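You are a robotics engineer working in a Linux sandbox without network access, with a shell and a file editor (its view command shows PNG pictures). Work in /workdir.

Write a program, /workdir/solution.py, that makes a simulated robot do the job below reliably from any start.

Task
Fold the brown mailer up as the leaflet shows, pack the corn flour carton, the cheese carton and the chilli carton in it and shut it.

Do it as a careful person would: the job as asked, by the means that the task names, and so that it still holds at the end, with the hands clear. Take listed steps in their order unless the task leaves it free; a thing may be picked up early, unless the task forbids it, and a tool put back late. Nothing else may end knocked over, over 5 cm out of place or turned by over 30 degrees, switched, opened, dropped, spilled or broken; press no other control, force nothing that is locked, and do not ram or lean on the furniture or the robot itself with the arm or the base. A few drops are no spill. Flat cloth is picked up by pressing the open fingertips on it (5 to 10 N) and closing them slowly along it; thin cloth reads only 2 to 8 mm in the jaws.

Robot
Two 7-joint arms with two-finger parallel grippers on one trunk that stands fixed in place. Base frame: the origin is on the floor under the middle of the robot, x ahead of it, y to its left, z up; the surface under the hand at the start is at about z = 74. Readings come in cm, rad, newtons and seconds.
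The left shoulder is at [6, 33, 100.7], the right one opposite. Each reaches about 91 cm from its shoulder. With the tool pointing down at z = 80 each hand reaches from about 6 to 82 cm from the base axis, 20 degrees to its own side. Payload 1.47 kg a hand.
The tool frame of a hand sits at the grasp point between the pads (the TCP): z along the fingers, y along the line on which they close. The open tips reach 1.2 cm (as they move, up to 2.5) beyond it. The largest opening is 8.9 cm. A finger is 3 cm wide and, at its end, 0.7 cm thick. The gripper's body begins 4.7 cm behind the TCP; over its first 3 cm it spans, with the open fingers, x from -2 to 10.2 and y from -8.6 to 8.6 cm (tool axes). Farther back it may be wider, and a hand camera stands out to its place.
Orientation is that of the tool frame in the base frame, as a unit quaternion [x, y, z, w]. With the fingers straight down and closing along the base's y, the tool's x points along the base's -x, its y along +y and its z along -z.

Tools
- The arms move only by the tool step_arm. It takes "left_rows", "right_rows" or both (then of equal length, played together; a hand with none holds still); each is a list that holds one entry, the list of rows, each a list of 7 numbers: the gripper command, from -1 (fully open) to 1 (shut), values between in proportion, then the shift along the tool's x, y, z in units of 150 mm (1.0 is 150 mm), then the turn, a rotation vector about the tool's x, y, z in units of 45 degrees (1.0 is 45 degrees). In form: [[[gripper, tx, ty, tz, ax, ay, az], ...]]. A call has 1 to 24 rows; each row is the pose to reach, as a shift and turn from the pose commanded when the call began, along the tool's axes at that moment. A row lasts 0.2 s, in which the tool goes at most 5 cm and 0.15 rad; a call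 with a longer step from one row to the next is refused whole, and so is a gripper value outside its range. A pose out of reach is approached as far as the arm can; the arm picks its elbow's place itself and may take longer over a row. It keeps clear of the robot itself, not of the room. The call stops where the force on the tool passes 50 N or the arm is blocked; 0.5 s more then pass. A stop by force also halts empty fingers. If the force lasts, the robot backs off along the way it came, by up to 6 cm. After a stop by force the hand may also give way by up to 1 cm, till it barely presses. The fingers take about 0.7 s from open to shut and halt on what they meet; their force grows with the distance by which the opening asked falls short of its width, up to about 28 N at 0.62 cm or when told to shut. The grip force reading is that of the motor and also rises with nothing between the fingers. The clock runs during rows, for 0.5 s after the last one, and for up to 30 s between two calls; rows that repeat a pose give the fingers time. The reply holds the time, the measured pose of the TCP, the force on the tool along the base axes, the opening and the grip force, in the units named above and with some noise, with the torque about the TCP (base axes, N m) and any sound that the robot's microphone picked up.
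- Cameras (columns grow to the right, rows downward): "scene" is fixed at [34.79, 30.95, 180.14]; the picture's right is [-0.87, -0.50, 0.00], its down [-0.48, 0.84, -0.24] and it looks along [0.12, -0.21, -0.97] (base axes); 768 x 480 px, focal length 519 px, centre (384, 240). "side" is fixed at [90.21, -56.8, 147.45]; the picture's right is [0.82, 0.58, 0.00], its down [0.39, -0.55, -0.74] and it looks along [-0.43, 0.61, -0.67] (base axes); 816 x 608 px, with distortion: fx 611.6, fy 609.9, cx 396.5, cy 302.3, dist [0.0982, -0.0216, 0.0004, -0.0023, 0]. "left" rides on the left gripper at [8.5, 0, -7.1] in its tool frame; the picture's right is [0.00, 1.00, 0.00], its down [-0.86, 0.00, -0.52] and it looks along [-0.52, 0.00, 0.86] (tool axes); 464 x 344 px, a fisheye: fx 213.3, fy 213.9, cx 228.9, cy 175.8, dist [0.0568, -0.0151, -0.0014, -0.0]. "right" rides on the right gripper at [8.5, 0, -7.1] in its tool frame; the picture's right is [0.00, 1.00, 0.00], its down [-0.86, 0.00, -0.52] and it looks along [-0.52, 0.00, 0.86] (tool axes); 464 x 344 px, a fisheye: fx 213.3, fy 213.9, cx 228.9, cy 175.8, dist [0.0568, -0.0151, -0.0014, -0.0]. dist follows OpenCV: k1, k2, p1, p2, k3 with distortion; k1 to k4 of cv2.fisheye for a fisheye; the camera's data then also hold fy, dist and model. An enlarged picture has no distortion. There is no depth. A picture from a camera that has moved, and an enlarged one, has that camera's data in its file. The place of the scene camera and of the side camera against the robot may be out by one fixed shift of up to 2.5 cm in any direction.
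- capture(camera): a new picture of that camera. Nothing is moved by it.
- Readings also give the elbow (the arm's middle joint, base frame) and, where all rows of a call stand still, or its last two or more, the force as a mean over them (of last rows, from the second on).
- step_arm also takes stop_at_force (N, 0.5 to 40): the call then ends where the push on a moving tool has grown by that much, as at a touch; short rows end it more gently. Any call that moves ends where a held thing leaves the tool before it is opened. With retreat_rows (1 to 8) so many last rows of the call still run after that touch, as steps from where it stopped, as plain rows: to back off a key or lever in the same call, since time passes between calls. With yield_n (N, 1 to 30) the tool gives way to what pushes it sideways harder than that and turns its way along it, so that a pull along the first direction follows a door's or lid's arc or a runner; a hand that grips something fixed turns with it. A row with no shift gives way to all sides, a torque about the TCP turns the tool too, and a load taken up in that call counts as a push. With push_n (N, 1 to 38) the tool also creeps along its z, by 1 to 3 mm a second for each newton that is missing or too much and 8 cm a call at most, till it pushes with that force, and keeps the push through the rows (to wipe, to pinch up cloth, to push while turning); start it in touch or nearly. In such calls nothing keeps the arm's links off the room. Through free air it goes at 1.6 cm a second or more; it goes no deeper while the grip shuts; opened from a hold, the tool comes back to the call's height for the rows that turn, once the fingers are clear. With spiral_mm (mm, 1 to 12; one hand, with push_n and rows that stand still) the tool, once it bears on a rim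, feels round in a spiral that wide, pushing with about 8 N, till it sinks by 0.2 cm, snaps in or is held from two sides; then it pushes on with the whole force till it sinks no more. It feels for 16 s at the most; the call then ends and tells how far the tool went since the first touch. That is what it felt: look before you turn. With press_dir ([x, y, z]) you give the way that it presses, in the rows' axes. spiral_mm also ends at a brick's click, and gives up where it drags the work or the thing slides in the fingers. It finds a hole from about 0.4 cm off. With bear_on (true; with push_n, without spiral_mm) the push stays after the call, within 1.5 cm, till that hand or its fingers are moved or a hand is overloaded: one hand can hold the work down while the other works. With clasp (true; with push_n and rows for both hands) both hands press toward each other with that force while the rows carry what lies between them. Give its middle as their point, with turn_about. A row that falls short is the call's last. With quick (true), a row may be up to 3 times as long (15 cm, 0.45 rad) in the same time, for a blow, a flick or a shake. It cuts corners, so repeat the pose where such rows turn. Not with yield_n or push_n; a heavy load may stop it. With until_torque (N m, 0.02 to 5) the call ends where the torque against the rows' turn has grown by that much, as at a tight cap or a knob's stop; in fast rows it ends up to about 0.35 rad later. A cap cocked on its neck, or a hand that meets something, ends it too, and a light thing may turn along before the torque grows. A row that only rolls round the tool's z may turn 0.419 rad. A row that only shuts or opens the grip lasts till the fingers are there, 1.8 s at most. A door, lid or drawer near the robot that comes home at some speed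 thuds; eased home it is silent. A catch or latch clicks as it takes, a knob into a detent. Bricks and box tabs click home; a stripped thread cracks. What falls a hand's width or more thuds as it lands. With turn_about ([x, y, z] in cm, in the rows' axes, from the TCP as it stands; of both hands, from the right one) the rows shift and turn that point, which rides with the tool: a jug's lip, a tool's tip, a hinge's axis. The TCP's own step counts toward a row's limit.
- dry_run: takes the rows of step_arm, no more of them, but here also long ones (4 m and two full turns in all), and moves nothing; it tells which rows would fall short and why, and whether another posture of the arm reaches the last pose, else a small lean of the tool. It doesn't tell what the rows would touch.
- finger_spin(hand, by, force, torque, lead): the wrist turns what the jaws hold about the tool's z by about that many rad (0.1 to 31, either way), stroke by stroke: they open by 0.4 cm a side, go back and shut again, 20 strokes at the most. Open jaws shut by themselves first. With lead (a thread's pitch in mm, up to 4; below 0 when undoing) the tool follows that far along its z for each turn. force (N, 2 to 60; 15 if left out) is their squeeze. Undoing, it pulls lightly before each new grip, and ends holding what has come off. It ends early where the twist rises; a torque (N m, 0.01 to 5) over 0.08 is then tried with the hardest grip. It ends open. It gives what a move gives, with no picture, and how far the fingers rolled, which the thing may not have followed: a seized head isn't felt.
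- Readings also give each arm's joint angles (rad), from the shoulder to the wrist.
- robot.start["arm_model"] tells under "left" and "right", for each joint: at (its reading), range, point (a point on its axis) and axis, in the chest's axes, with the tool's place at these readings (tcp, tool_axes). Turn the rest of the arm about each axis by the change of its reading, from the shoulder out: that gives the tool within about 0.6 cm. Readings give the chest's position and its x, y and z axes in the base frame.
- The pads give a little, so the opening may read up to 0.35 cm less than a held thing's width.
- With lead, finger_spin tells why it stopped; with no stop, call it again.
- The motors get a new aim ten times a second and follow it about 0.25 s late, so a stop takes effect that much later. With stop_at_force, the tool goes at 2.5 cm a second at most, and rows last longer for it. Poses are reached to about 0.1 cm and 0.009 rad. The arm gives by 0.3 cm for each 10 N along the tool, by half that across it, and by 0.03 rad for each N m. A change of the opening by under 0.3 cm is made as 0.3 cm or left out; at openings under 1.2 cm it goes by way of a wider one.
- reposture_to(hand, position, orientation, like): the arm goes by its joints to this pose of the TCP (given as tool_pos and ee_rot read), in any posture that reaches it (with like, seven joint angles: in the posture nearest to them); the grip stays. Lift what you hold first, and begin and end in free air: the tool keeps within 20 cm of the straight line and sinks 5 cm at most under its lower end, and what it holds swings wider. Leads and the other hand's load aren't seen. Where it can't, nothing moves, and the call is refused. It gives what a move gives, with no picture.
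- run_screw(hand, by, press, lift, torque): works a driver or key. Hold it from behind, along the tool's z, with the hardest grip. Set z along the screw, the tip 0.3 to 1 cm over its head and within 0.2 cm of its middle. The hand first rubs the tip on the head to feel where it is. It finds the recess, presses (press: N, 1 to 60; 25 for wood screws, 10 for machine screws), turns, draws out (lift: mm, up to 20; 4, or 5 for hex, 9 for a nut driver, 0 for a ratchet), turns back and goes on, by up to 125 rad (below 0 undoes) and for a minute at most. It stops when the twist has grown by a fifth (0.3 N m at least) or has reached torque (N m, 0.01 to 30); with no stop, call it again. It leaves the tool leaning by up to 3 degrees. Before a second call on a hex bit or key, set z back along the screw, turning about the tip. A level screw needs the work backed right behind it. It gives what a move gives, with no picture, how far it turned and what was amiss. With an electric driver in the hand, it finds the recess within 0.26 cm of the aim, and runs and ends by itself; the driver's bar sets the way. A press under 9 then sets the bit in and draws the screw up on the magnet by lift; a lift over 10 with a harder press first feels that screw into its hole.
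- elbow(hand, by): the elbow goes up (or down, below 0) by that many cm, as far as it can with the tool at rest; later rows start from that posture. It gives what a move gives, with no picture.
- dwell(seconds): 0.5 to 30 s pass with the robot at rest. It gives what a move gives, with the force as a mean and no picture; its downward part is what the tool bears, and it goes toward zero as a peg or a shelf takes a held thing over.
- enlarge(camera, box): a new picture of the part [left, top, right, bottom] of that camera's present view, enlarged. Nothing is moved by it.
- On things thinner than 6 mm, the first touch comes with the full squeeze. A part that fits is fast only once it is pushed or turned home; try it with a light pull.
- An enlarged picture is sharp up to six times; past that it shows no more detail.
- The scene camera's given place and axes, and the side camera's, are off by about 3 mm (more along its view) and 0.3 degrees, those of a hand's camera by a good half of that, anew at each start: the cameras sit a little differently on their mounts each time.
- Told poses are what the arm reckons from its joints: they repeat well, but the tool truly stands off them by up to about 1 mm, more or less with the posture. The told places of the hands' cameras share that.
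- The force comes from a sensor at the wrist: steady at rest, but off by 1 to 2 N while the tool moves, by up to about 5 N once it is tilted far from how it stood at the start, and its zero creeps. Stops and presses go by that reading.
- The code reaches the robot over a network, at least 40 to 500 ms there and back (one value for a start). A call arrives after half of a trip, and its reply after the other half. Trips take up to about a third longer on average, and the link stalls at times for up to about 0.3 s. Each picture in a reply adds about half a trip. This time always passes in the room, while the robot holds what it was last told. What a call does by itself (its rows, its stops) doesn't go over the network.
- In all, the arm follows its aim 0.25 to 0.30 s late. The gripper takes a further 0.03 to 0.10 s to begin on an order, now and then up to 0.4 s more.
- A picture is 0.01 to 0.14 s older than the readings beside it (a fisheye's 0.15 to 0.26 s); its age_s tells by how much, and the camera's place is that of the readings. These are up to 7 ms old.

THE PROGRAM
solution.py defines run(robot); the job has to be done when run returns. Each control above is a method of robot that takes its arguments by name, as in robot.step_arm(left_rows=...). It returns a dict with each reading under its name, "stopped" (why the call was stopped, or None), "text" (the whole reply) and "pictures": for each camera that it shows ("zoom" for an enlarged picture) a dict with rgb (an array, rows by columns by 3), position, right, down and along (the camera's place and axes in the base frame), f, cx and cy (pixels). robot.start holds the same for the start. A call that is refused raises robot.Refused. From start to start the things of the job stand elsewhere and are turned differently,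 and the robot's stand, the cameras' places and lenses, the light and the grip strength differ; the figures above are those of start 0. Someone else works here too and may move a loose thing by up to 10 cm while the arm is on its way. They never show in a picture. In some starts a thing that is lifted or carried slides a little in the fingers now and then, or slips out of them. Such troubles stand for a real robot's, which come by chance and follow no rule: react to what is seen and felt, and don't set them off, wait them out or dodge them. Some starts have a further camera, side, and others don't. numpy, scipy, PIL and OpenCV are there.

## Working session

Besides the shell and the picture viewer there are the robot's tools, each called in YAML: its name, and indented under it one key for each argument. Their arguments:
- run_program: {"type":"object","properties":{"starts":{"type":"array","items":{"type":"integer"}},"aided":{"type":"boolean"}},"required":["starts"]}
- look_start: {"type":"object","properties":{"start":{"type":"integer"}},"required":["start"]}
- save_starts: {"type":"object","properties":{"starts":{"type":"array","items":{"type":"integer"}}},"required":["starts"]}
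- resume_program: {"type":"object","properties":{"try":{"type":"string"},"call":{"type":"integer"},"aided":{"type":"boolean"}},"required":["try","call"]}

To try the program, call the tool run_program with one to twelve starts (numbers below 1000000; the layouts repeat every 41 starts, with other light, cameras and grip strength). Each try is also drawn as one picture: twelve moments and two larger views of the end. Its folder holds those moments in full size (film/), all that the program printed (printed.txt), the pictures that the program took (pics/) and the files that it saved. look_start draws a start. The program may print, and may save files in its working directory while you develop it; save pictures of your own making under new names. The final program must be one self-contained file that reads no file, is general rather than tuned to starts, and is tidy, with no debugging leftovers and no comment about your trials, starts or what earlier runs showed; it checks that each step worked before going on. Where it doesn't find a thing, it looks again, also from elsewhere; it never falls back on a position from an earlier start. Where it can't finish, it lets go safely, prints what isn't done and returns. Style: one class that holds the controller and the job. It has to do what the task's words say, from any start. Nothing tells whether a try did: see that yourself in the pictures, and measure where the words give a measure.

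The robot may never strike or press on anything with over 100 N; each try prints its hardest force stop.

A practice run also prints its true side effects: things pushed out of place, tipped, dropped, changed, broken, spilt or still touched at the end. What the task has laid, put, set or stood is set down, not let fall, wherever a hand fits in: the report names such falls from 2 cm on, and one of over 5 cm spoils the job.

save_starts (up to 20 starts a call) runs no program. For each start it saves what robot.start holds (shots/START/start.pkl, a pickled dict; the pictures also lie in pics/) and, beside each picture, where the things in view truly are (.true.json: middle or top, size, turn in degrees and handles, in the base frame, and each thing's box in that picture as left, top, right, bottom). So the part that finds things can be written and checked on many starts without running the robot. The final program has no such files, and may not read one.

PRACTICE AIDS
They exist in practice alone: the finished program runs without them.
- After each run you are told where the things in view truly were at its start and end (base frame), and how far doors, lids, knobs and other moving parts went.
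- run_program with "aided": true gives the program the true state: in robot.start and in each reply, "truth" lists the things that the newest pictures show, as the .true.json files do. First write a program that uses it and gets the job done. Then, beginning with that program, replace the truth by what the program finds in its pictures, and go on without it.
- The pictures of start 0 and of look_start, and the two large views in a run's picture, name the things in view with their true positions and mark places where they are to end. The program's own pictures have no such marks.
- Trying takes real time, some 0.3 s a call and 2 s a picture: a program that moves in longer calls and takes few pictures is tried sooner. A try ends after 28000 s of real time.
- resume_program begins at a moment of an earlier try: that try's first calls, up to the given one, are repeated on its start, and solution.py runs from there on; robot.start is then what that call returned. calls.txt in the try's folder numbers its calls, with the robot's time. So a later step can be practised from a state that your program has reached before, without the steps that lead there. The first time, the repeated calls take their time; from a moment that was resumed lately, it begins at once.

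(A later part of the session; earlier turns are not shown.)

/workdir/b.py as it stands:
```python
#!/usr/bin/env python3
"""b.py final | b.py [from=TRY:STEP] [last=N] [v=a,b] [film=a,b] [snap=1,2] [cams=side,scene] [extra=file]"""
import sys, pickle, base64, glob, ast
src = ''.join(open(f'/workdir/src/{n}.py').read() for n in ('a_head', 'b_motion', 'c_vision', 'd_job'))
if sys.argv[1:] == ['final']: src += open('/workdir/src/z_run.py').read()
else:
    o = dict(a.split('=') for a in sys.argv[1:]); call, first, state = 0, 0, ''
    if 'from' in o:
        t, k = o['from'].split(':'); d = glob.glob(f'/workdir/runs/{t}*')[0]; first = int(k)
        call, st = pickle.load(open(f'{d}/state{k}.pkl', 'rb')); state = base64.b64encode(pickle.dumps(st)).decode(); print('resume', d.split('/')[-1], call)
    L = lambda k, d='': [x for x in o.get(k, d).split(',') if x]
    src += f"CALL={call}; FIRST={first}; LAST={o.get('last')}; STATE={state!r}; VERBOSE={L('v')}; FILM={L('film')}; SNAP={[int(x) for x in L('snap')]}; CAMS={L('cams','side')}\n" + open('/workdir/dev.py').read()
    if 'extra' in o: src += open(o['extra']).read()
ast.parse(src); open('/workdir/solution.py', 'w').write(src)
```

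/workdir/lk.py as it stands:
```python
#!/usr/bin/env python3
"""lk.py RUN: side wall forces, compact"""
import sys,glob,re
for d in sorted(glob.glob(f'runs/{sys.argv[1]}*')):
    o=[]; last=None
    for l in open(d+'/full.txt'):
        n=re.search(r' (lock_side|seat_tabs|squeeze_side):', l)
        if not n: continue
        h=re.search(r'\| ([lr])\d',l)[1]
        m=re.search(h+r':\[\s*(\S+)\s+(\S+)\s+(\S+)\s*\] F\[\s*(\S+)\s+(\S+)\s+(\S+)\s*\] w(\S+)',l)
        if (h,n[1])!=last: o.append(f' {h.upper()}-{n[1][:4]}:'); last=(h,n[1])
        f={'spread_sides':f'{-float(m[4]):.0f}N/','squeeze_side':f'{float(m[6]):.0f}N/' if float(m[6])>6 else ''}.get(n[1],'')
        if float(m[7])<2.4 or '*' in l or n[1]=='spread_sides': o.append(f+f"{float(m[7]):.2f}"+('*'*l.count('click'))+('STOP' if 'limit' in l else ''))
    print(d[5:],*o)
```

run_program:
  starts: [14,3,5,16]
  aided: true

```text
start 14: the program ran to its end; ended at 818 s after 374 calls; force stops 0; side effects: none; picture: runs/086_start14/film.png
truly, at the start (base frame, cm): brown mailer middle [57.3, 11.0, 74.1], turned -80.0 degrees; corn flour carton middle [49.6, 41.7, 75.0], turned 20.0 degrees; brown mailer inside top [57.7, 11.1, 74.3], turned -80.0 degrees; cheese carton middle [48.5, -21.5, 74.9], turned -108.0 degrees; chilli carton middle [74.1, -12.2, 74.9], turned -25.0 degrees; brown mailer right front ear middle [50.4, -3.8, 74.1], turned to -0.0 degrees (shut 90.0, open 0.0); brown mailer left front ear middle [45.6, 22.5, 74.1], turned to -0.0 degrees (shut 90.0, open 0.0); brown mailer right wall top middle [60.5, -6.4, 74.1], turned to 0.0 degrees (shut 90.0, open 0.0); brown mailer right outer wall middle [59.9, -2.8, 74.1], turned to 0.0 degrees (shut 90.0,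 open 0.0); brown mailer right inner wall middle [61.2, -9.8, 74.1], turned to 0.0 degrees (shut 90.0, open 0.0); brown mailer left wall top middle [54.1, 28.4, 74.1], turned to 0.0 degrees (shut 90.0, open 0.0); brown mailer left inner wall middle [53.5, 31.9, 74.1], turned to 0.0 degrees (shut 90.0, open 0.0); brown mailer front wall middle [47.9, 9.3, 74.1], turned to 0.0 degrees (shut 90.0, open 0.0); brown mailer left outer wall middle [54.8, 24.9, 74.1], turned to 0.0 degrees (shut 90.0, open 0.0); brown mailer right back ear middle [69.1, -0.4, 74.1], turned to 0.0 degrees (shut 90.0, open 0.0); brown mailer left back ear middle [64.3, 25.9, 74.1], turned to 0.0 degrees (shut 90.0, open 0.0)
truly, at the end (base frame, cm): brown mailer left wall top middle [51.8, 6.9, 80.7], turned to 90.3 degrees (shut 90.0, open 0.0); brown mailer right wall top middle [52.8, -14.1, 80.6], turned to 91.3 degrees (shut 90.0, open 0.0); brown mailer left outer wall middle [51.8, 7.3, 77.4], turned to 89.6 degrees (shut 90.0, open 0.0); brown mailer left lid wing middle [51.9, 6.1, 78.0], turned to 89.1 degrees (shut 90.0, open 0.0); brown mailer left inner wall middle [51.9, 6.5, 77.4], turned to 89.1 degrees (shut 90.0, open 0.0); brown mailer right outer wall middle [52.8, -14.4, 77.4], turned to 89.6 degrees (shut 90.0, open 0.0); brown mailer right lid wing middle [52.8, -13.3, 78.0], turned to 89.1 degrees (shut 90.0, open 0.0); brown mailer right inner wall middle [52.8, -13.7, 77.4], turned to 88.1 degrees (shut 90.0, open 0.0); brown mailer lid middle [52.3, -3.6, 80.4], turned to 90.9 degrees (shut 90.0, open 0.0); brown mailer front wall middle [45.9, -3.9, 77.4], turned to 89.2 degrees (shut 90.0, open 0.0); brown mailer tuck flap middle [46.2, -3.9, 77.3], turned to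 88.7 degrees (shut 90.0, open 0.0); brown mailer back wall middle [58.7, -3.3, 77.4], turned to 91.2 degrees (shut 90.0, open 0.0)
truly, parts that move: brown mailer right front ear turns from 90 (shut) to 0 (open) degrees: -0 at the start, -7.2 to 162.6 on the way, 89.6 at the end; brown mailer left front ear turns from 90 (shut) to 0 (open) degrees: -0 at the start, -7.2 to 169.8 on the way, 89.6 at the end; brown mailer right wall top turns from 90 (shut) to 0 (open) degrees: 0 at the start, 0 to 99.5 on the way, 91.3 at the end; brown mailer right outer wall turns from 90 (shut) to 0 (open) degrees: 0 at the start, 0 to 95.9 on the way, 89.6 at the end; brown mailer right inner wall turns from 90 (shut) to 0 (open) degrees: 0 at the start, 0 to 110.2 on the way, 88.1 at the end; brown mailer left wall top turns from 90 (shut) to 0 (open) degrees: 0 at the start, -0.1 to 99.2 on the way, 90.3 at the end; brown mailer left inner wall turns from 90 (shut) to 0 (open) degrees: 0 at the start, 0 to 109.4 on the way, 89.1 at the end; brown mailer front wall turns from 90 (shut) to 0 (open) degrees: 0 at the start, 0 to 137.6 on the way, 89.2 at the end

start 3: the program ran to its end; ended at 818 s after 387 calls; force stops 0; side effects: none; picture: runs/086_start3/film.png
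truly, at the start (base frame, cm): brown mailer middle [42.4, -6.5, 74.1], turned -107.0 degrees; corn flour carton middle [59.8, 26.0, 75.0], turned 57.0 degrees; brown mailer inside top [42.8, -6.6, 74.3], turned -107.0 degrees; cheese carton middle [47.6, -34.3, 74.9], turned -83.0 degrees; chilli carton middle [62.5, -44.9, 74.9], turned 7.0 degrees; brown mailer right inner wall middle [36.3, -26.8, 74.1], turned to 0.0 degrees (shut 90.0, open 0.0); brown mailer right wall top middle [37.4, -23.4, 74.1], turned to 0.0 degrees (shut 90.0, open 0.0); brown mailer right back ear middle [47.7, -22.0, 74.1], turned to 0.0 degrees (shut 90.0, open 0.0); brown mailer right outer wall middle [38.4, -20.0, 74.1], turned to 0.0 degrees (shut 90.0, open 0.0); brown mailer left front ear middle [37.1, 9.1, 74.1], turned to -0.0 degrees (shut 90.0, open 0.0); brown mailer left outer wall middle [46.5, 7.1, 74.1], turned to 0.0 degrees (shut 90.0, open 0.0); brown mailer front wall middle [33.2, -3.7, 74.1], turned to 0.0 degrees (shut 90.0, open 0.0); brown mailer right lid wing middle [57.4, -23.6, 74.1], turned to 0.0 degrees (shut 90.0, open 0.0); brown mailer left wall top middle [47.5, 10.5, 74.1], turned to 0.0 degrees (shut 90.0, open 0.0); brown mailer left inner wall middle [48.5, 13.9, 74.1], turned to 0.0 degrees (shut 90.0, open 0.0); brown mailer right front ear middle [29.5, -16.5, 74.1], turned to -0.0 degrees (shut 90.0, open 0.0)
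truly, at the end (base frame, cm): brown mailer middle [46.1, -4.2, 74.1], turned -92.0 degrees; brown mailer right wall top middle [45.8, -14.7, 80.7], turned to 90.4 degrees (shut 90.0, open 0.0); brown mailer left wall top middle [46.4, 6.4, 80.7], turned to 90.0 degrees (shut 90.0, open 0.0); brown mailer right outer wall middle [45.8, -15.0, 77.4], turned to 89.6 degrees (shut 90.0, open 0.0); brown mailer left outer wall middle [46.4, 6.7, 77.4], turned to 89.6 degrees (shut 90.0, open 0.0); brown mailer right lid wing middle [45.8, -13.9, 78.0], turned to 89.1 degrees (shut 90.0, open 0.0); brown mailer left lid wing middle [46.4, 5.6, 78.0], turned to 89.1 degrees (shut 90.0, open 0.0); brown mailer right inner wall middle [45.8, -14.3, 77.4], turned to 89.0 degrees (shut 90.0, open 0.0); brown mailer left inner wall middle [46.4, 6.0, 77.4], turned to 89.3 degrees (shut 90.0, open 0.0); brown mailer lid middle [46.1, -4.2, 80.4], turned to 90.9 degrees (shut 90.0, open 0.0); brown mailer front wall middle [39.6, -4.0, 77.4], turned to 89.2 degrees (shut 90.0, open 0.0); brown mailer tuck flap middle [39.9, -4.0, 77.3], turned to 88.7 degrees (shut 90.0, open 0.0); brown mailer back wall middle [52.4, -4.3, 77.4], turned to 91.2 degrees (shut 90.0, open 0.0)
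truly, parts that move: brown mailer right inner wall turns from 90 (shut) to 0 (open) degrees: 0 at the start, -0.1 to 108 on the way, 89 at the end; brown mailer right wall top turns from 90 (shut) to 0 (open) degrees: 0 at the start, 0 to 99.2 on the way, 90.4 at the end; brown mailer right back ear turns from 90 (shut) to 0 (open) degrees: 0 at the start, -4.5 to 157.7 on the way, 89.6 at the end; brown mailer right outer wall turns from 90 (shut) to 0 (open) degrees: 0 at the start, 0 to 96.8 on the way, 89.6 at the end; brown mailer left front ear turns from 90 (shut) to 0 (open) degrees: -0 at the start, -5.3 to 172 on the way, 89.6 at the end; brown mailer left outer wall turns from 90 (shut) to 0 (open) degrees: 0 at the start, 0 to 90.8 on the way, 89.6 at the end; brown mailer front wall turns from 90 (shut) to 0 (open) degrees: 0 at the start, 0 to 136.5 on the way, 89.2 at the end; brown mailer right lid wing turns from 90 (shut) to 0 (open) degrees: 0 at the start, -1.7 to 167.2 on the way, 89.1 at the end

start 5: the program ran to its end; ended at 792 s after 351 calls; force stops 0; side effects: none; picture: runs/086_start5/film.png
truly, at the start (base frame, cm): brown mailer middle [50.5, -0.4, 74.1], turned -91.0 degrees; corn flour carton middle [55.0, 45.3, 75.0], turned 151.0 degrees; brown mailer inside top [50.9, -0.4, 74.3], turned -91.0 degrees; cheese carton middle [57.3, -39.1, 74.9], turned 90.0 degrees; chilli carton middle [67.8, -29.7, 74.9], turned -7.0 degrees; brown mailer left front ear middle [41.1, 13.1, 74.1], turned to -0.0 degrees (shut 90.0, open 0.0); brown mailer left outer wall middle [50.6, 13.7, 74.1], turned to 0.0 degrees (shut 90.0, open 0.0); brown mailer left wall top middle [50.7, 17.3, 74.1], turned to 0.0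 degrees (shut 90.0, open 0.0); brown mailer left inner wall middle [50.7, 20.8, 74.1], turned to 0.0 degrees (shut 90.0, open 0.0); brown mailer front wall middle [40.8, -0.3, 74.1], turned to 0.0 degrees (shut 90.0, open 0.0); brown mailer left back ear middle [60.1, 12.8, 74.1], turned to 0.0 degrees (shut 90.0, open 0.0); brown mailer back wall middle [60.1, -0.5, 74.1], turned to -0.0 degrees (shut 90.0, open 0.0); brown mailer right front ear middle [40.8, -13.7, 74.1], turned to -0.0 degrees (shut 90.0, open 0.0); brown mailer right wall top middle [50.3, -18.1, 74.1], turned to 0.0 degrees (shut 90.0, open 0.0); brown mailer right outer wall middle [50.3, -14.5, 74.1], turned to 0.0 degrees (shut 90.0, open 0.0); brown mailer right inner wall middle [50.2, -21.6, 74.1], turned to 0.0 degrees (shut 90.0, open 0.0)
truly, at the end (base frame, cm): brown mailer right wall top middle [51.1, -13.5, 80.6], turned to 90.7 degrees (shut 90.0, open 0.0); brown mailer left wall top middle [49.9, 7.5, 80.6], turned to 91.1 degrees (shut 90.0, open 0.0); brown mailer right outer wall middle [51.1, -13.8, 77.4], turned to 89.6 degrees (shut 90.0, open 0.0); brown mailer left outer wall middle [49.9, 7.8, 77.4], turned to 89.6 degrees (shut 90.0, open 0.0); brown mailer right lid wing middle [51.0, -12.7, 78.0], turned to 89.1 degrees (shut 90.0, open 0.0); brown mailer left lid wing middle [49.9, 6.7, 78.0], turned to 89.1 degrees (shut 90.0, open 0.0); brown mailer right inner wall middle [51.1, -13.1, 77.4], turned to 88.7 degrees (shut 90.0, open 0.0); brown mailer left inner wall middle [49.9, 7.1, 77.4], turned to 88.2 degrees (shut 90.0, open 0.0); brown mailer lid middle [50.5, -3.0, 80.4], turned to 91.0 degrees (shut 90.0, open 0.0); brown mailer front wall middle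 [44.1, -3.4, 77.4], turned to 89.2 degrees (shut 90.0, open 0.0); brown mailer tuck flap middle [44.4, -3.3, 77.3], turned to 88.7 degrees (shut 90.0, open 0.0); brown mailer back wall middle [56.8, -2.6, 77.4], turned to 91.2 degrees (shut 90.0, open 0.0)
truly, parts that move: brown mailer left front ear turns from 90 (shut) to 0 (open) degrees: -0 at the start, -0 to 172 on the way, 89.6 at the end; brown mailer left outer wall turns from 90 (shut) to 0 (open) degrees: 0 at the start, 0 to 90.4 on the way, 89.6 at the end; brown mailer left wall top turns from 90 (shut) to 0 (open) degrees: 0 at the start, -0.1 to 99.1 on the way, 91.1 at the end; brown mailer left inner wall turns from 90 (shut) to 0 (open) degrees: 0 at the start, 0 to 108.6 on the way, 88.2 at the end; brown mailer front wall turns from 90 (shut) to 0 (open) degrees: 0 at the start, 0 to 131.3 on the way, 89.2 at the end; brown mailer left back ear turns from 90 (shut) to 0 (open) degrees: 0 at the start, -4.9 to 158.4 on the way, 89.6 at the end; brown mailer back wall turns from 90 (shut) to 0 (open) degrees: -0 at the start, -0 to 137.8 on the way, 91.2 at the end; brown mailer right front ear turns from 90 (shut) to 0 (open) degrees: -0 at the start, -0 to 171.6 on the way, 89.6 at the end

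start 16: the program ran to its end; ended at 904 s after 391 calls; force stops 0; side effects: none; picture: runs/086_start16/film.png
truly, at the start (base frame, cm): brown mailer middle [43.4, 6.3, 74.1], turned -76.0 degrees; corn flour carton middle [42.2, 40.0, 75.0], turned 149.0 degrees; brown mailer inside top [43.8, 6.4, 74.3], turned -76.0 degrees; cheese carton middle [46.7, -33.1, 74.9], turned 70.0 degrees; chilli carton middle [58.7, -27.4, 74.9], turned -131.0 degrees; brown mailer right inner wall middle [48.4, -14.3, 74.1], turned to 0.0 degrees (shut 90.0, open 0.0); brown mailer right wall top middle [47.6, -10.9, 74.1], turned to 0.0 degrees (shut 90.0, open 0.0); brown mailer right front ear middle [37.3, -9.0, 74.1], turned to -0.0 degrees (shut 90.0, open 0.0); brown mailer right outer wall middle [46.7, -7.4, 74.1], turned to 0.0 degrees (shut 90.0, open 0.0); brown mailer front wall middle [34.0, 4.0, 74.1], turned to 0.0 degrees (shut 90.0, open 0.0); brown mailer left front ear middle [30.9, 17.0, 74.1], turned to -0.0 degrees (shut 90.0, open 0.0); brown mailer left outer wall middle [40.0, 20.0, 74.1], turned to 0.0 degrees (shut 90.0, open 0.0); brown mailer right back ear middle [55.8, -4.4, 74.1], turned to 0.0 degrees (shut 90.0, open 0.0); brown mailer left wall top middle [39.1, 23.5, 74.1], turned to 0.0 degrees (shut 90.0, open 0.0); brown mailer left inner wall middle [38.3, 26.9, 74.1], turned to 0.0 degrees (shut 90.0, open 0.0); brown mailer left back ear middle [49.4, 21.5, 74.1], turned to 0.0 degrees (shut 90.0, open 0.0)
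truly, at the end (base frame, cm): brown mailer middle [46.0, -3.8, 74.1], turned -89.0 degrees; brown mailer left wall top middle [45.8, 6.7, 80.6], turned to 91.0 degrees (shut 90.0, open 0.0); brown mailer right wall top middle [46.3, -14.3, 80.7], turned to 90.1 degrees (shut 90.0, open 0.0); brown mailer left outer wall middle [45.7, 7.1, 77.4], turned to 89.6 degrees (shut 90.0, open 0.0); brown mailer right outer wall middle [46.3, -14.6, 77.4], turned to 89.6 degrees (shut 90.0, open 0.0); brown mailer left lid wing middle [45.8, 5.9, 78.0], turned to 89.1 degrees (shut 90.0, open 0.0); brown mailer right lid wing middle [46.3, -13.5, 78.0], turned to 89.1 degrees (shut 90.0, open 0.0); brown mailer left inner wall middle [45.8, 6.3, 77.4], turned to 88.4 degrees (shut 90.0, open 0.0); brown mailer right inner wall middle [46.3, -13.9, 77.4], turned to 89.2 degrees (shut 90.0, open 0.0); brown mailer lid middle [46.1, -3.8, 80.4], turned to 90.9 degrees (shut 90.0, open 0.0); brown mailer front wall middle [39.6, -4.0, 77.4], turned to 89.2 degrees (shut 90.0, open 0.0); brown mailer tuck flap middle [39.9, -4.0, 77.3], turned to 88.7 degrees (shut 90.0, open 0.0); brown mailer back wall middle [52.4, -3.6, 77.4], turned to 91.2 degrees (shut 90.0, open 0.0)
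truly, parts that move: brown mailer right inner wall turns from 90 (shut) to 0 (open) degrees: 0 at the start, -0.1 to 109.3 on the way, 89.2 at the end; brown mailer right wall top turns from 90 (shut) to 0 (open) degrees: 0 at the start, 0 to 99.4 on the way, 90.1 at the end; brown mailer right front ear turns from 90 (shut) to 0 (open) degrees: -0 at the start, -6.8 to 163.5 on the way, 89.6 at the end; brown mailer right outer wall turns from 90 (shut) to 0 (open) degrees: 0 at the start, 0 to 96.2 on the way, 89.6 at the end; brown mailer front wall turns from 90 (shut) to 0 (open) degrees: 0 at the start, 0 to 137.5 on the way, 89.2 at the end; brown mailer left front ear turns from 90 (shut) to 0 (open) degrees: -0 at the start, -6.8 to 172 on the way, 89.6 at the end; brown mailer left outer wall turns from 90 (shut) to 0 (open) degrees: 0 at the start, 0 to 91.1 on the way, 89.6 at the end; brown mailer right back ear turns from 90 (shut) to 0 (open) degrees: 0 at the start, -4.1 to 157.1 on the way, 89.6 at the end
```

```bash
cd /workdir && ./lk.py 086; ./b.py final && cat src/a_head.py src/b_motion.py
```

```text
086_start14  R-lock:  R-sque: 2.08 8N/0.92  R-seat: 1.32 1.36** 1.32 1.32 1.32  R-sque: 0.92  L-lock: 2.21  L-sque: 0.92  L-seat: 1.32 1.32 1.32** 1.32 1.36
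086_start16  R-lock:  R-sque: 2.00 0.92  R-seat: 1.31 1.31** 1.40 1.40 1.45  R-sque: 0.97  L-lock:  L-sque: 2.28 0.92  L-seat: 1.31 1.31 1.36** 1.36 1.45
086_start3  R-lock: 2.17  R-sque: 8N/0.91  R-seat: 1.33 1.33 1.33** 1.33 1.36  R-sque: 0.94  L-lock: 1.96  L-sque: 0.91  L-seat: 1.33 1.33 1.33** 1.33 1.36
086_start5  R-lock: 2.31  R-sque: 2.08 8N/0.92  R-seat: 1.32 1.32 1.32** 1.32 1.32  R-sque: 0.96  L-lock: 2.05  L-sque: 0.92  L-seat: 1.32 1.32 1.32** 1.32 1.32
"""Folds a roll-end mailer from its flat blank, packs three cartons in it and shuts it.

Lengths are in cm and angles in degrees. The mailer's frame has its origin under the middle of the
base panel, X to the right and Y toward the lid. Each hand works in that frame as seen from its own
side (mirrored for the left hand), so one routine serves both sides. A hand's place is that of its
shut fingertips.
"""
import math
import re

import cv2
import numpy as np
from scipy.spatial.transform import Rotation

X, Y, Z = np.eye(3)


def vec(*parts):
    return np.array(parts, float)


def rot(axis, degrees):
    return Rotation.from_rotvec(np.asarray(axis, float) * math.radians(degrees)).as_matrix()


def ramp(at, places, values):
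    return float(np.interp(at, places, values))


def wrap(degrees, period=360):
    return (degrees + period / 2) % period - period / 2


class MailerPacker:
    HANDS = ('left', 'right')
    SIDE = {'left': -1, 'right': 1}
    OTHER = {'left': 'right', 'right': 'left'}

    # The gripper, and its two upright attitudes in the mailer's frame.
    TIP = 2.5
    OPEN = 8.9
    ACROSS = np.column_stack([-Y, -X, -Z])  # camera toward the robot, jaws close along X
    ALONG = np.column_stack([-X, Y, -Z])  # camera inward, jaws close along Y
    POSTURE = [1.25, -0.6, -0.85, 2.25, -0.45, 1.3, -2.55]  # elbow up and a little outward

    # The blank: each panel's parent, a point and the axis of its crease, and its outline.
    # Outlines of the middle panels are right halves; the side panels come once for each side.
    HALF_CARD = 0.15
    MIDDLE_PANELS = {
        'base': (None, (0, 0), X, [(10.82, -6.4), (10.82, 6.4)]),
        'front': ('base', (0, -6.4), -X, [(10.55, -12.85), (10.55, -6.4)]),
        'back': ('base', (0, 6.4), X, [(10.55, 6.4), (10.55, 12.92)]),
        'lid': ('back', (0, 12.92), X, [(9.68, 12.92), (9.68, 25.35)]),
        'tuck': ('lid', (0, 25.35), X, [(9.1, 25.35), (9.1, 28.85), (8.8, 30), (8, 30.85), (6.8, 31.15)]),
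    }
    SIDE_PANELS = {
        'front ear': ('front', 10.5, [(10.5, -6.65), (16.45, -6.65), (16.45, -11), (14.1, -12.4), (10.5, -12.65)]),
        'back ear': ('back', 10.5, [(10.5, 6.65), (16.45, 6.65), (16.45, 11), (14.1, 12.4), (10.5, 12.65)]),
        'outer': ('base', 10.82, [(10.82, -6.52), (17.33, -6.52), (17.33, 6.52), (10.82, 6.52)]),
        'top': ('outer', 17.33, [(17.33, -6.1), (18.01, -6.1), (18.01, 6.1), (17.33, 6.1)]),
        'inner': ('top', 18.01, [(18.01, -6.1), (24.35, -5.8), (24.35, 5.8), (18.01, 6.1)]),
        'wing': ('lid', 9.68, [(9.68, 13.15), (11.5, 13.7), (13.35, 15.5), (15.15, 18.3), (15.15, 22.7), (9.68, 24.65)]),
    }

    BLANK_MIDDLE = vec(0, 7.7, 0)  # the centre of the smallest circle round the blank

    # A carton is gripped toward one end and with the hand leaning, which keeps the hand off the open lid.
    OFF_MIDDLE = 0.8
    LEAN = 8
    CARTONS = {'corn flour': (10, 5, 2), 'cheese': (8.5, 4.5, 1.8), 'chilli': (7, 4, 1.8)}
    # Hue and its tolerance in the log-chroma plane, and the strength that counts as none and as full.
    COLOURS = {'card': (54, 15, 0.03, 0.26), 'corn flour': (82, 16, 0.2, 0.5),
               'cheese': (226, 28, 0.05, 0.25), 'chilli': (0, 15, 0.08, 0.35)}

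    def __init__(self, robot):
        self.robot = robot
        self.reading = robot.start
        self.tcp, self.axes, self.jaws, self.grey = {}, {}, {}, {}
        for hand in self.HANDS:
            self.sync(hand)
            self.jaws[hand] = self.reading[hand + '_width']
        self.panels = self.cut_blank()
        self.angles = dict.fromkeys(self.panels, 0.0)
        self.loose = {}
        self.table = 74.0
        self.edge = None
        self.pose = None
        self.cartons = {}
        self.picked_at = None
        self.views = []
        self.clicks = 0

    # ---------------------------------------------------------------- moving

    def sync(self, hand):
        self.tcp[hand] = np.array(self.reading[hand + '_tool_pos'], float)
        self.axes[hand] = Rotation.from_quat(self.reading[hand + '_ee_rot']).as_matrix()

    def tip(self, hand):
        return self.tcp[hand] + self.TIP * self.axes[hand][:, 2]

    def width(self, hand):
        return self.reading[hand + '_width']

    @staticmethod
    def complete(way):
        """A waypoint is a place, or (place, attitude, opening) with None for what stays as it is."""
        return (*way, None, None)[:3] if isinstance(way, tuple) else (way, None, None)

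    def interpolate(self, ways, speed):
        """Each hand's poses, a row apart, through waypoints that the hands pass together.

        Below the height of the box's walls, a hand sinks by at most a centimetre a row. A half turn
        leads the camera round the inner side, as the wrist cannot pass the outer one.
        """
        poses = {hand: [(self.tip(hand), self.axes[hand], self.jaws[hand])] for hand in ways}
        for stage in zip(*ways.values()):
            legs, count = {}, 1
            for hand, way in zip(ways, stage):
                now = poses[hand][-1]
                goal = [old if new is None else new for old, new in zip(now, self.complete(way))]
                turn = Rotation.from_matrix(now[1].T @ goal[1]).as_rotvec()
                midway = now[1] @ Rotation.from_rotvec(turn / 2).as_matrix()
                if abs(turn[2]) > 2.4 and midway[1, 0] * self.SIDE[hand] < 0:
                    turn *= 1 - 2 * math.pi / np.linalg.norm(turn)
                legs[hand] = now, goal[0] - now[0], turn, goal[2] - now[2]
                count = max(count, np.linalg.norm(legs[hand][1]) / (0.2 * speed), np.linalg.norm(turn) / 0.13)
            share = 0
            while share < 1 - 1e-6:
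                gentle = [(max(now[0][2] + share * shift[2] - self.table - 8, 0) + 1) / -shift[2]
                          for now, shift, _, _ in legs.values() if shift[2] < 0]
                share += min(1 - share, 1 / math.ceil(count - 1e-6), *gentle)
                for hand, ((place, axes, opening), shift, turn, widen) in legs.items():
                    poses[hand].append((place + share * shift, axes @ Rotation.from_rotvec(share * turn).as_matrix(),
                                        opening + share * widen))
        return {hand: path[1:] for hand, path in poses.items()}

    def row(self, hand, place, axes, opening):
        shift = self.axes[hand].T @ (place - self.TIP * axes[:, 2] - self.tcp[hand]) / 15
        turn = Rotation.from_matrix(self.axes[hand].T @ axes).as_rotvec() / (math.pi / 4)
        return [float(v) for v in (np.clip(1 - 2 * opening / self.OPEN, -1, 1), *shift, *turn)]

    def play(self, ways, speed=20, hold=0, **options):
        """Moves the hands through waypoints in the base frame. Returns whether a touch ended the move."""
        paths = {hand: path + path[-1:] * hold for hand, path in self.interpolate(ways, speed).items()}
        while any(paths.values()):
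            rows = {hand + '_rows': [[self.row(hand, *pose) for pose in path[:24]]] for hand, path in paths.items()}
            self.reading = self.robot.step_arm(**rows, **options)
            self.clicks += self.reading['text'].count('click')
            stop = self.reading['stopped']
            done = re.search(r'row (\d+)', stop or '')
            done = max(1, int(done.group(1))) if done else 24
            for hand, path in paths.items():
                place, self.axes[hand], self.jaws[hand] = path[:done][-1]
                self.tcp[hand] = place - self.TIP * self.axes[hand][:, 2]
                give = 0.3 + 0.05 * np.linalg.norm(self.reading[hand + '_force'])
                if stop or 'push_n' in options or np.linalg.norm(self.tcp[hand] - self.reading[hand + '_tool_pos']) > give:
                    self.sync(hand)
            if stop and 'held thing' not in stop:
                if 'stop_at_force' in options:
                    return True
                raise RuntimeError(stop)
            rest = {hand: path[done:] or path[-1:] * bool(stop) for hand, path in paths.items()}
            paths = self.interpolate(rest, 21)
        return False

    def frame(self, hand):
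        return rot(Z, self.pose[2]) * (self.SIDE[hand], 1, 1)

    def move(self, hand, *ways, **options):
        """As play, for one hand in its own view of the mailer's frame."""
        frame, origin = self.frame(hand), vec(*self.pose[:2], self.table)
        return self.play({hand: [(None if place is None else origin + frame @ place,
                                  None if axes is None else frame @ axes * (1, self.SIDE[hand], 1), opening)
                                 for place, axes, opening in map(self.complete, ways)]}, **options)

    def at(self, hand):
        return self.frame(hand).T @ (self.tip(hand) - (*self.pose[:2], self.table))

    def attitude(self, hand):
        return self.frame(hand).T @ self.axes[hand] * (1, self.SIDE[hand], 1)

    def force(self, hand):
        return self.frame(hand).T @ self.reading[hand + '_force']

    def shift(self, hand, *steps, **options):
        """Moves on from where the hand truly is, by one step after another."""
        self.sync(hand)
        return self.move(hand, *(self.at(hand) + np.cumsum(steps, 0)), **options)

    def set_jaws(self, hand, *openings, hold=3):
        self.play({hand: [(None, None, opening) for opening in openings]}, hold=hold)

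    def press(self, hand, force, hold, *ways, **options):
        """Presses straight down with this force, through the waypoints if there are any."""
        down = [float(v) for v in -self.axes[hand][2]]
        self.move(hand, *(ways or [None]), hold=hold, push_n=force, press_dir=down, **options)

    def settle(self, hand, force):
        """Lowers the hand gently until it bears with this force."""
        for _ in range(6):
            height = self.tip(hand)[2]
            self.press(hand, force, 6)
            if height - self.tip(hand)[2] < 0.25:
                return

    def stand_by(self, hand):
        """Takes the hand beside the mailer, where its camera overlooks it, and the arm to its usual posture."""
        post = vec(26, -3, 22), self.ACROSS, 0
        self.move(hand, post, hold=1)
        if self.untwist(hand):
            self.move(hand, post, hold=1)
        elif self.drift(hand)[:3].max() > 0.15:
            self.reposture(hand, self.tcp[hand], self.axes[hand])

    def drift(self, hand):
        return abs(vec(*self.reading[hand + '_joint angles']) - self.POSTURE)

    def reposture(self, hand, tcp, axes):
        try:
            self.reading = self.robot.reposture_to(hand=hand, position=tcp.tolist(), like=self.POSTURE,
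                                                   orientation=Rotation.from_matrix(axes).as_quat().tolist())
        except self.robot.Refused:
            return
        self.sync(hand)

    def lower_elbow(self, hand):
        """Swings the elbow outward, so that the shoulder stays within its range when the wrist comes close."""
        self.reading = self.robot.elbow(hand=hand, by=min(-0.5, self.table + 34 - self.reading[hand + '_elbow'][2]))

    def untwist(self, hand):
        """Unwinds an arm whose joints have strayed far; the tool swings wide then, so it goes high up first."""
        if self.drift(hand).max() < 1.3:
            return False
        high = vec(38, -30 * self.SIDE[hand], self.table + 41)
        self.play({hand: [high]})
        self.reposture(hand, high - 6 * Z, self.upright(hand))
        return True

    def shortening(self, opening):
        """How far the fingertips draw back from their shut place at this opening."""
        return 5.46 - 5.48 * math.sqrt(1 - ((opening / 2 - 4.45) / 5.48 + 0.64) ** 2)

    def far_pad(self, opening, depth, aside=0.0):
        """A point on the pad of the finger at +y, this far back from its end, in the tool's axes."""
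        return vec(aside, opening / 2, -self.shortening(opening) - depth)

    def bear_on(self, hand, x, y, axes, opening, force=22):
        """Sets the fingertips on the card and leaves them pressing it down."""
        half = opening / 2 + 0.65
        lowest = min((axes @ vec(a, b, -self.shortening(opening)))[2] for a in (-1.5, 1.5) for b in (-half, half))
        self.move(hand, (vec(x, y, 13), axes, opening), vec(x, y, 0.8 - lowest))
        self.press(hand, force, 10, bear_on=True)
        if self.force(hand)[2] < force / 2 or self.at(hand)[2] + lowest > 1:
            raise RuntimeError('the mailer could not be held down')
```

```bash
cd /workdir && cat src/c_vision.py
```

```text
    # ---------------------------------------------------------------- shapes

    @staticmethod
    def dense(corners):
        """An outline with a point about every centimetre."""
        corners = np.asarray(corners, float)
        return np.concatenate([np.linspace(a, b, max(1, round(np.linalg.norm(b - a))), endpoint=False)
                               for a, b in zip(corners, np.roll(corners, -1, 0))])

    @staticmethod
    def grid(xs, ys, z):
        return np.stack(np.meshgrid(xs, ys, [z], indexing='ij'), -1)[:, :, 0]

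    def cut_blank(self):
        panels = {}
        for name, (parent, crease, axis, half) in self.MIDDLE_PANELS.items():
            panels[name] = (parent, crease, axis, half + [(-x, y) for x, y in half[::-1]])
        for hand, side in self.SIDE.items():
            for name, (parent, crease, outline) in self.SIDE_PANELS.items():
                parent = parent if parent in self.MIDDLE_PANELS else f'{hand} {parent}'
                panels[f'{hand} {name}'] = (parent, (side * crease, 0), -side * Y, [(side * x, y) for x, y in outline])
        return {name: (parent, vec(*crease, 0), axis, self.dense([(x, y, 0) for x, y in outline]))
                for name, (parent, crease, axis, outline) in panels.items()}

    def mailer_faces(self, angles):
        """For each panel, the outlines of its two faces in the mailer's frame."""
        frames, faces = {None: (np.eye(3), self.HALF_CARD * Z)}, {}
        for name, (parent, crease, axis, outline) in self.panels.items():
            turn, shift = frames[parent]
            own = turn @ rot(axis, angles[name])
            frames[name] = own, shift + (turn - own) @ crease
            faces[name] = np.stack([(outline + k * self.HALF_CARD * Z) @ own.T + frames[name][1] for k in (-1, 1)])
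        return faces

    def carton_faces(self, name):
        length, width, height = self.CARTONS[name]
        foot = vec((1, 1, 0), (-1, 1, 0), (-1, -1, 0), (1, -1, 0)) * (length / 2, width / 2, 0)
        sides = [[a, b, b + height * Z, a + height * Z] for a, b in zip(foot, np.roll(foot, 1, 0))]
        return {k: np.stack([self.dense(corners)] * 2) for k, corners in enumerate([foot + height * Z] + sides)}

    def placed(self, points, pose):
        return points @ rot(Z, pose[2]).T + (pose[0], pose[1], self.table)

    # ---------------------------------------------------------------- seeing

    def view(self, hand):
        """A new picture from the hand's camera, with each pixel's hue and colour strength."""
        view = dict(self.robot.capture(camera=hand)['pictures'][hand])
        rgb = cv2.GaussianBlur(view['rgb'].astype(np.float32), (0, 0), 0.7)
        log = np.log(rgb + 6)
        chroma = log[..., :2] - log[..., 1:]
        view['lit'] = rgb.max(2) > 42
        view['lit'][int(0.88 * len(rgb)):] = False
        if hand not in self.grey:
            grey = vec(-0.03, 0.04)
            for radius in (0.18, 0.12, 0.08, 0.06):
                grey = np.median(chroma[view['lit'] & (np.linalg.norm(chroma - grey, axis=2) < radius)], 0)
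            self.grey[hand] = grey
        a, b = np.moveaxis(chroma - self.grey[hand], 2, 0)
        view['hue'], view['strength'] = np.degrees(np.arctan2(b, a)), np.hypot(a, b)
        return view

    def tint(self, view, colour):
        """How much of the colour each pixel has, from 0 to 1. The print on a carton counts as its colour."""
        hue, spread, low, high = self.COLOURS[colour]
        near = np.clip((spread + 3 - abs(wrap(view['hue'] - hue))) / 6, 0, 1)
        tint = np.float32(near * np.clip((view['strength'] - low) / (high - low), 0, 1) * view['lit'])
        if colour not in self.CARTONS:
            return tint
        solid = np.zeros_like(tint)
        for rim in cv2.findContours(np.uint8(tint > 0.5), cv2.RETR_EXTERNAL, cv2.CHAIN_APPROX_SIMPLE)[0]:
            hull = cv2.convexHull(rim)
            if cv2.contourArea(rim) > 0.6 * cv2.contourArea(hull):
                cv2.fillConvexPoly(solid, hull, 1)
        return np.maximum(tint, cv2.erode(solid, np.ones((3, 3))))

    @staticmethod
    def project(view, points):
        rays = (points - view['position']) @ np.column_stack([view['right'], view['down'], view['along']])
        radius = np.hypot(rays[..., 0], rays[..., 1]) + 1e-9
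        angle = np.minimum(np.arctan2(radius, rays[..., 2]), 1.6)
        scale = angle * np.polyval([*view['dist'][::-1], 1], angle * angle) / radius
        return rays[..., :2] * scale[..., None] * (view['f'], view['fy']) + (view['cx'], view['cy'])

    @staticmethod
    def sample(image, pixels):
        flat = np.float32(pixels).reshape(-1, pixels.shape[-2], 2)
        return cv2.remap(np.float32(image), flat, None, cv2.INTER_LINEAR).reshape(pixels.shape[:-1])

    def silhouette(self, view, faces, pose):
        mask = np.zeros(view['lit'].shape, np.uint8)
        for face in faces.values():
            for outline in self.project(view, self.placed(face, pose)):
                cv2.fillPoly(mask, [np.int32(outline * 8)], 1, shift=3)
        return mask

    def search(self, faces, colour, views, guess, spans, steps):
        """The pose within spans of the guess at which the shape best covers the colour."""
        rims = [face.mean(0) for face in faces.values()]
        inner = np.concatenate([rim.mean(0) + k * (rim - rim.mean(0)) for rim in rims for k in (0.5, 0.85)])
        plan = np.zeros((160, 160), np.uint8)
        for rim in rims:
            cv2.fillPoly(plan, [np.int32(rim[:, :2] * 2 + 80.5)], 1)
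        ring = np.argwhere(cv2.dilate(plan, np.ones((13, 13))) > cv2.dilate(plan, np.ones((7, 7))))
        outer = np.column_stack([(ring[:, ::-1] - 80) / 2, np.zeros(len(ring))])
        inner, outer = (points[np.linspace(0, len(points) - 1, 70).astype(int)] for points in (inner, outer))
        xs, ys, yaws = (at + np.arange(-span, span + 1e-6, step) for at, span, step in zip(guess, spans, steps))
        shifts = self.grid(xs, ys, 0).reshape(-1, 1, 3)
        scores = np.zeros((len(yaws), len(shifts)))
        for view in views:
            hidden = self.sample(self.silhouette(view, faces, guess), self.project(view, self.placed(outer, guess)))
            weights = np.concatenate([np.ones(len(inner)), hidden - 1]) / len(inner)
            tint = self.tint(view, colour)
            for k, yaw in enumerate(yaws):
                points = self.placed(np.concatenate([inner, outer]), (0, 0, yaw)) + shifts
                scores[k] += self.sample(tint, self.project(view, points)) @ weights
        k, at = np.unravel_index(scores.argmax(), scores.shape)
        return vec(*shifts[at, 0, :2], yaws[k]), scores.max()

    def match_rim(self, view, tint, faces, pose, reach):
        """Points of the shape's silhouette: their indices, normals, offsets to the seen rim and its clarity."""
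        mask = self.silhouette(view, faces, pose)
        outlines = [self.project(view, self.placed(face, pose)) for face in faces.values()]
        pixels = np.concatenate(outlines, 1)
        along = np.concatenate([np.roll(o[0], -1, 0) - np.roll(o[0], 1, 0) for o in outlines])
        normals = along[:, ::-1] * (1, -1) / (np.linalg.norm(along, axis=1, keepdims=True) + 1e-9)
        normals = np.concatenate([normals, -normals])
        index = np.tile(np.arange(len(along)), 2)
        layer = (pixels[:, index] * normals).sum(2).argmax(0)
        pixels = pixels[layer, index]
        covered = self.sample(mask, pixels[:, None] + normals[:, None] * vec(-3, 2, 5)[:, None])
        steps = np.arange(-reach - 4, reach + 5)
        lines = pixels[:, None] + normals[:, None] * steps[:, None]
        lit = self.sample(view['lit'], lines)
        keep = (covered[:, 0] > 0.5) & (covered[:, 1:].max(1) < 0.2) & (lit[:, reach + 1:reach + 8].min(1) > 0.9)
        if not keep.any():
            return np.zeros(0, int), np.zeros(0, int), np.zeros((0, 2)), np.zeros(0), np.zeros(0)
        drop = cv2.filter2D(self.sample(tint, lines[keep]), -1, vec(1, 1, 1, 0, -1, -1, -1)[None] / 3)
        drop *= cv2.erode(lit[keep], np.ones((1, 7)))
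        best = 4 + (drop * np.exp(-0.3 * (steps / reach) ** 2))[:, 4:-4].argmax(1)
        before, clarity, after = (drop[np.arange(len(best)), best + k] for k in (-1, 0, 1))
        offset = steps[best] + np.clip((after - before) / (2 * (2 * clarity - before - after) + 1e-6), -1, 1)
        return layer[keep], index[keep], normals[keep], offset, clarity

    def fit(self, build, start, doubt, colour, views, reaches=(14, 9, 6, 4, 3)):
        """Fits a shape's silhouette to the pictures.

        The first three values are its pose and build() makes its faces from the others. Returns the
        values and the share of the silhouette in view that lies on a rim of the colour.
        """
        def points(values):
            return self.placed(np.concatenate(list(build(values[3:]).values()), 1), values)

        values, doubt = np.array(start, float), np.asarray(doubt, float)
        tints = [self.tint(view, colour) for view in views]
        for reach in reaches:
            trials = np.stack([points(values + 0.1 * step) for step in [0 * values, *np.eye(len(values))]])
            slopes, offsets, clear = [], [], []
            for view, tint in zip(views, tints):
                layer, index, normals, offset, clarity = self.match_rim(view, tint, build(values[3:]), values, reach)
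                across = (self.project(view, trials[:, layer, index]) * normals).sum(2)
                slopes.append((across[1:] - across[0]).T / 0.1)
                offsets.append(offset)
                clear.append(clarity > 0.35)
            slopes, offsets, clear = (np.concatenate(part) for part in (slopes, offsets, clear))
            change = np.zeros(len(values))
            for _ in range(6):
                weights = clear / (1 + ((offsets - slopes @ change) / max(1, reach / 3)) ** 2)
                normal = slopes.T @ (slopes * weights[:, None]) / 4 + np.diag(doubt ** -2)
                change = np.linalg.solve(normal, slopes.T @ (offsets * weights) / 4 + (start - values) / doubt ** 2)
            values += change
        on_rim = clear & (abs(offsets - slopes @ change) < 2)
        return values, on_rim.sum() / max(len(on_rim), 20)

    def find_edge(self, views):
        """How far ahead the table begins."""
        xs = np.arange(14, 56, 0.25)
        grid = self.grid(xs, np.arange(-44, 45, 2.0), self.table)
        rise = np.zeros(len(xs) - 8)
        for view in views:
            pixels = self.project(view, grid)
            top = self.sample(np.maximum(view['lit'] & (view['strength'] < 0.13), self.tint(view, 'card')), pixels)
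            seen = self.sample(view['lit'], pixels) > 0.9
            rise += ((top[8:] - top[:-8]) * seen[8:] * seen[:-8]).sum(1)
        return xs[4 + np.convolve(rise, np.ones(7), 'same').argmax()]
```

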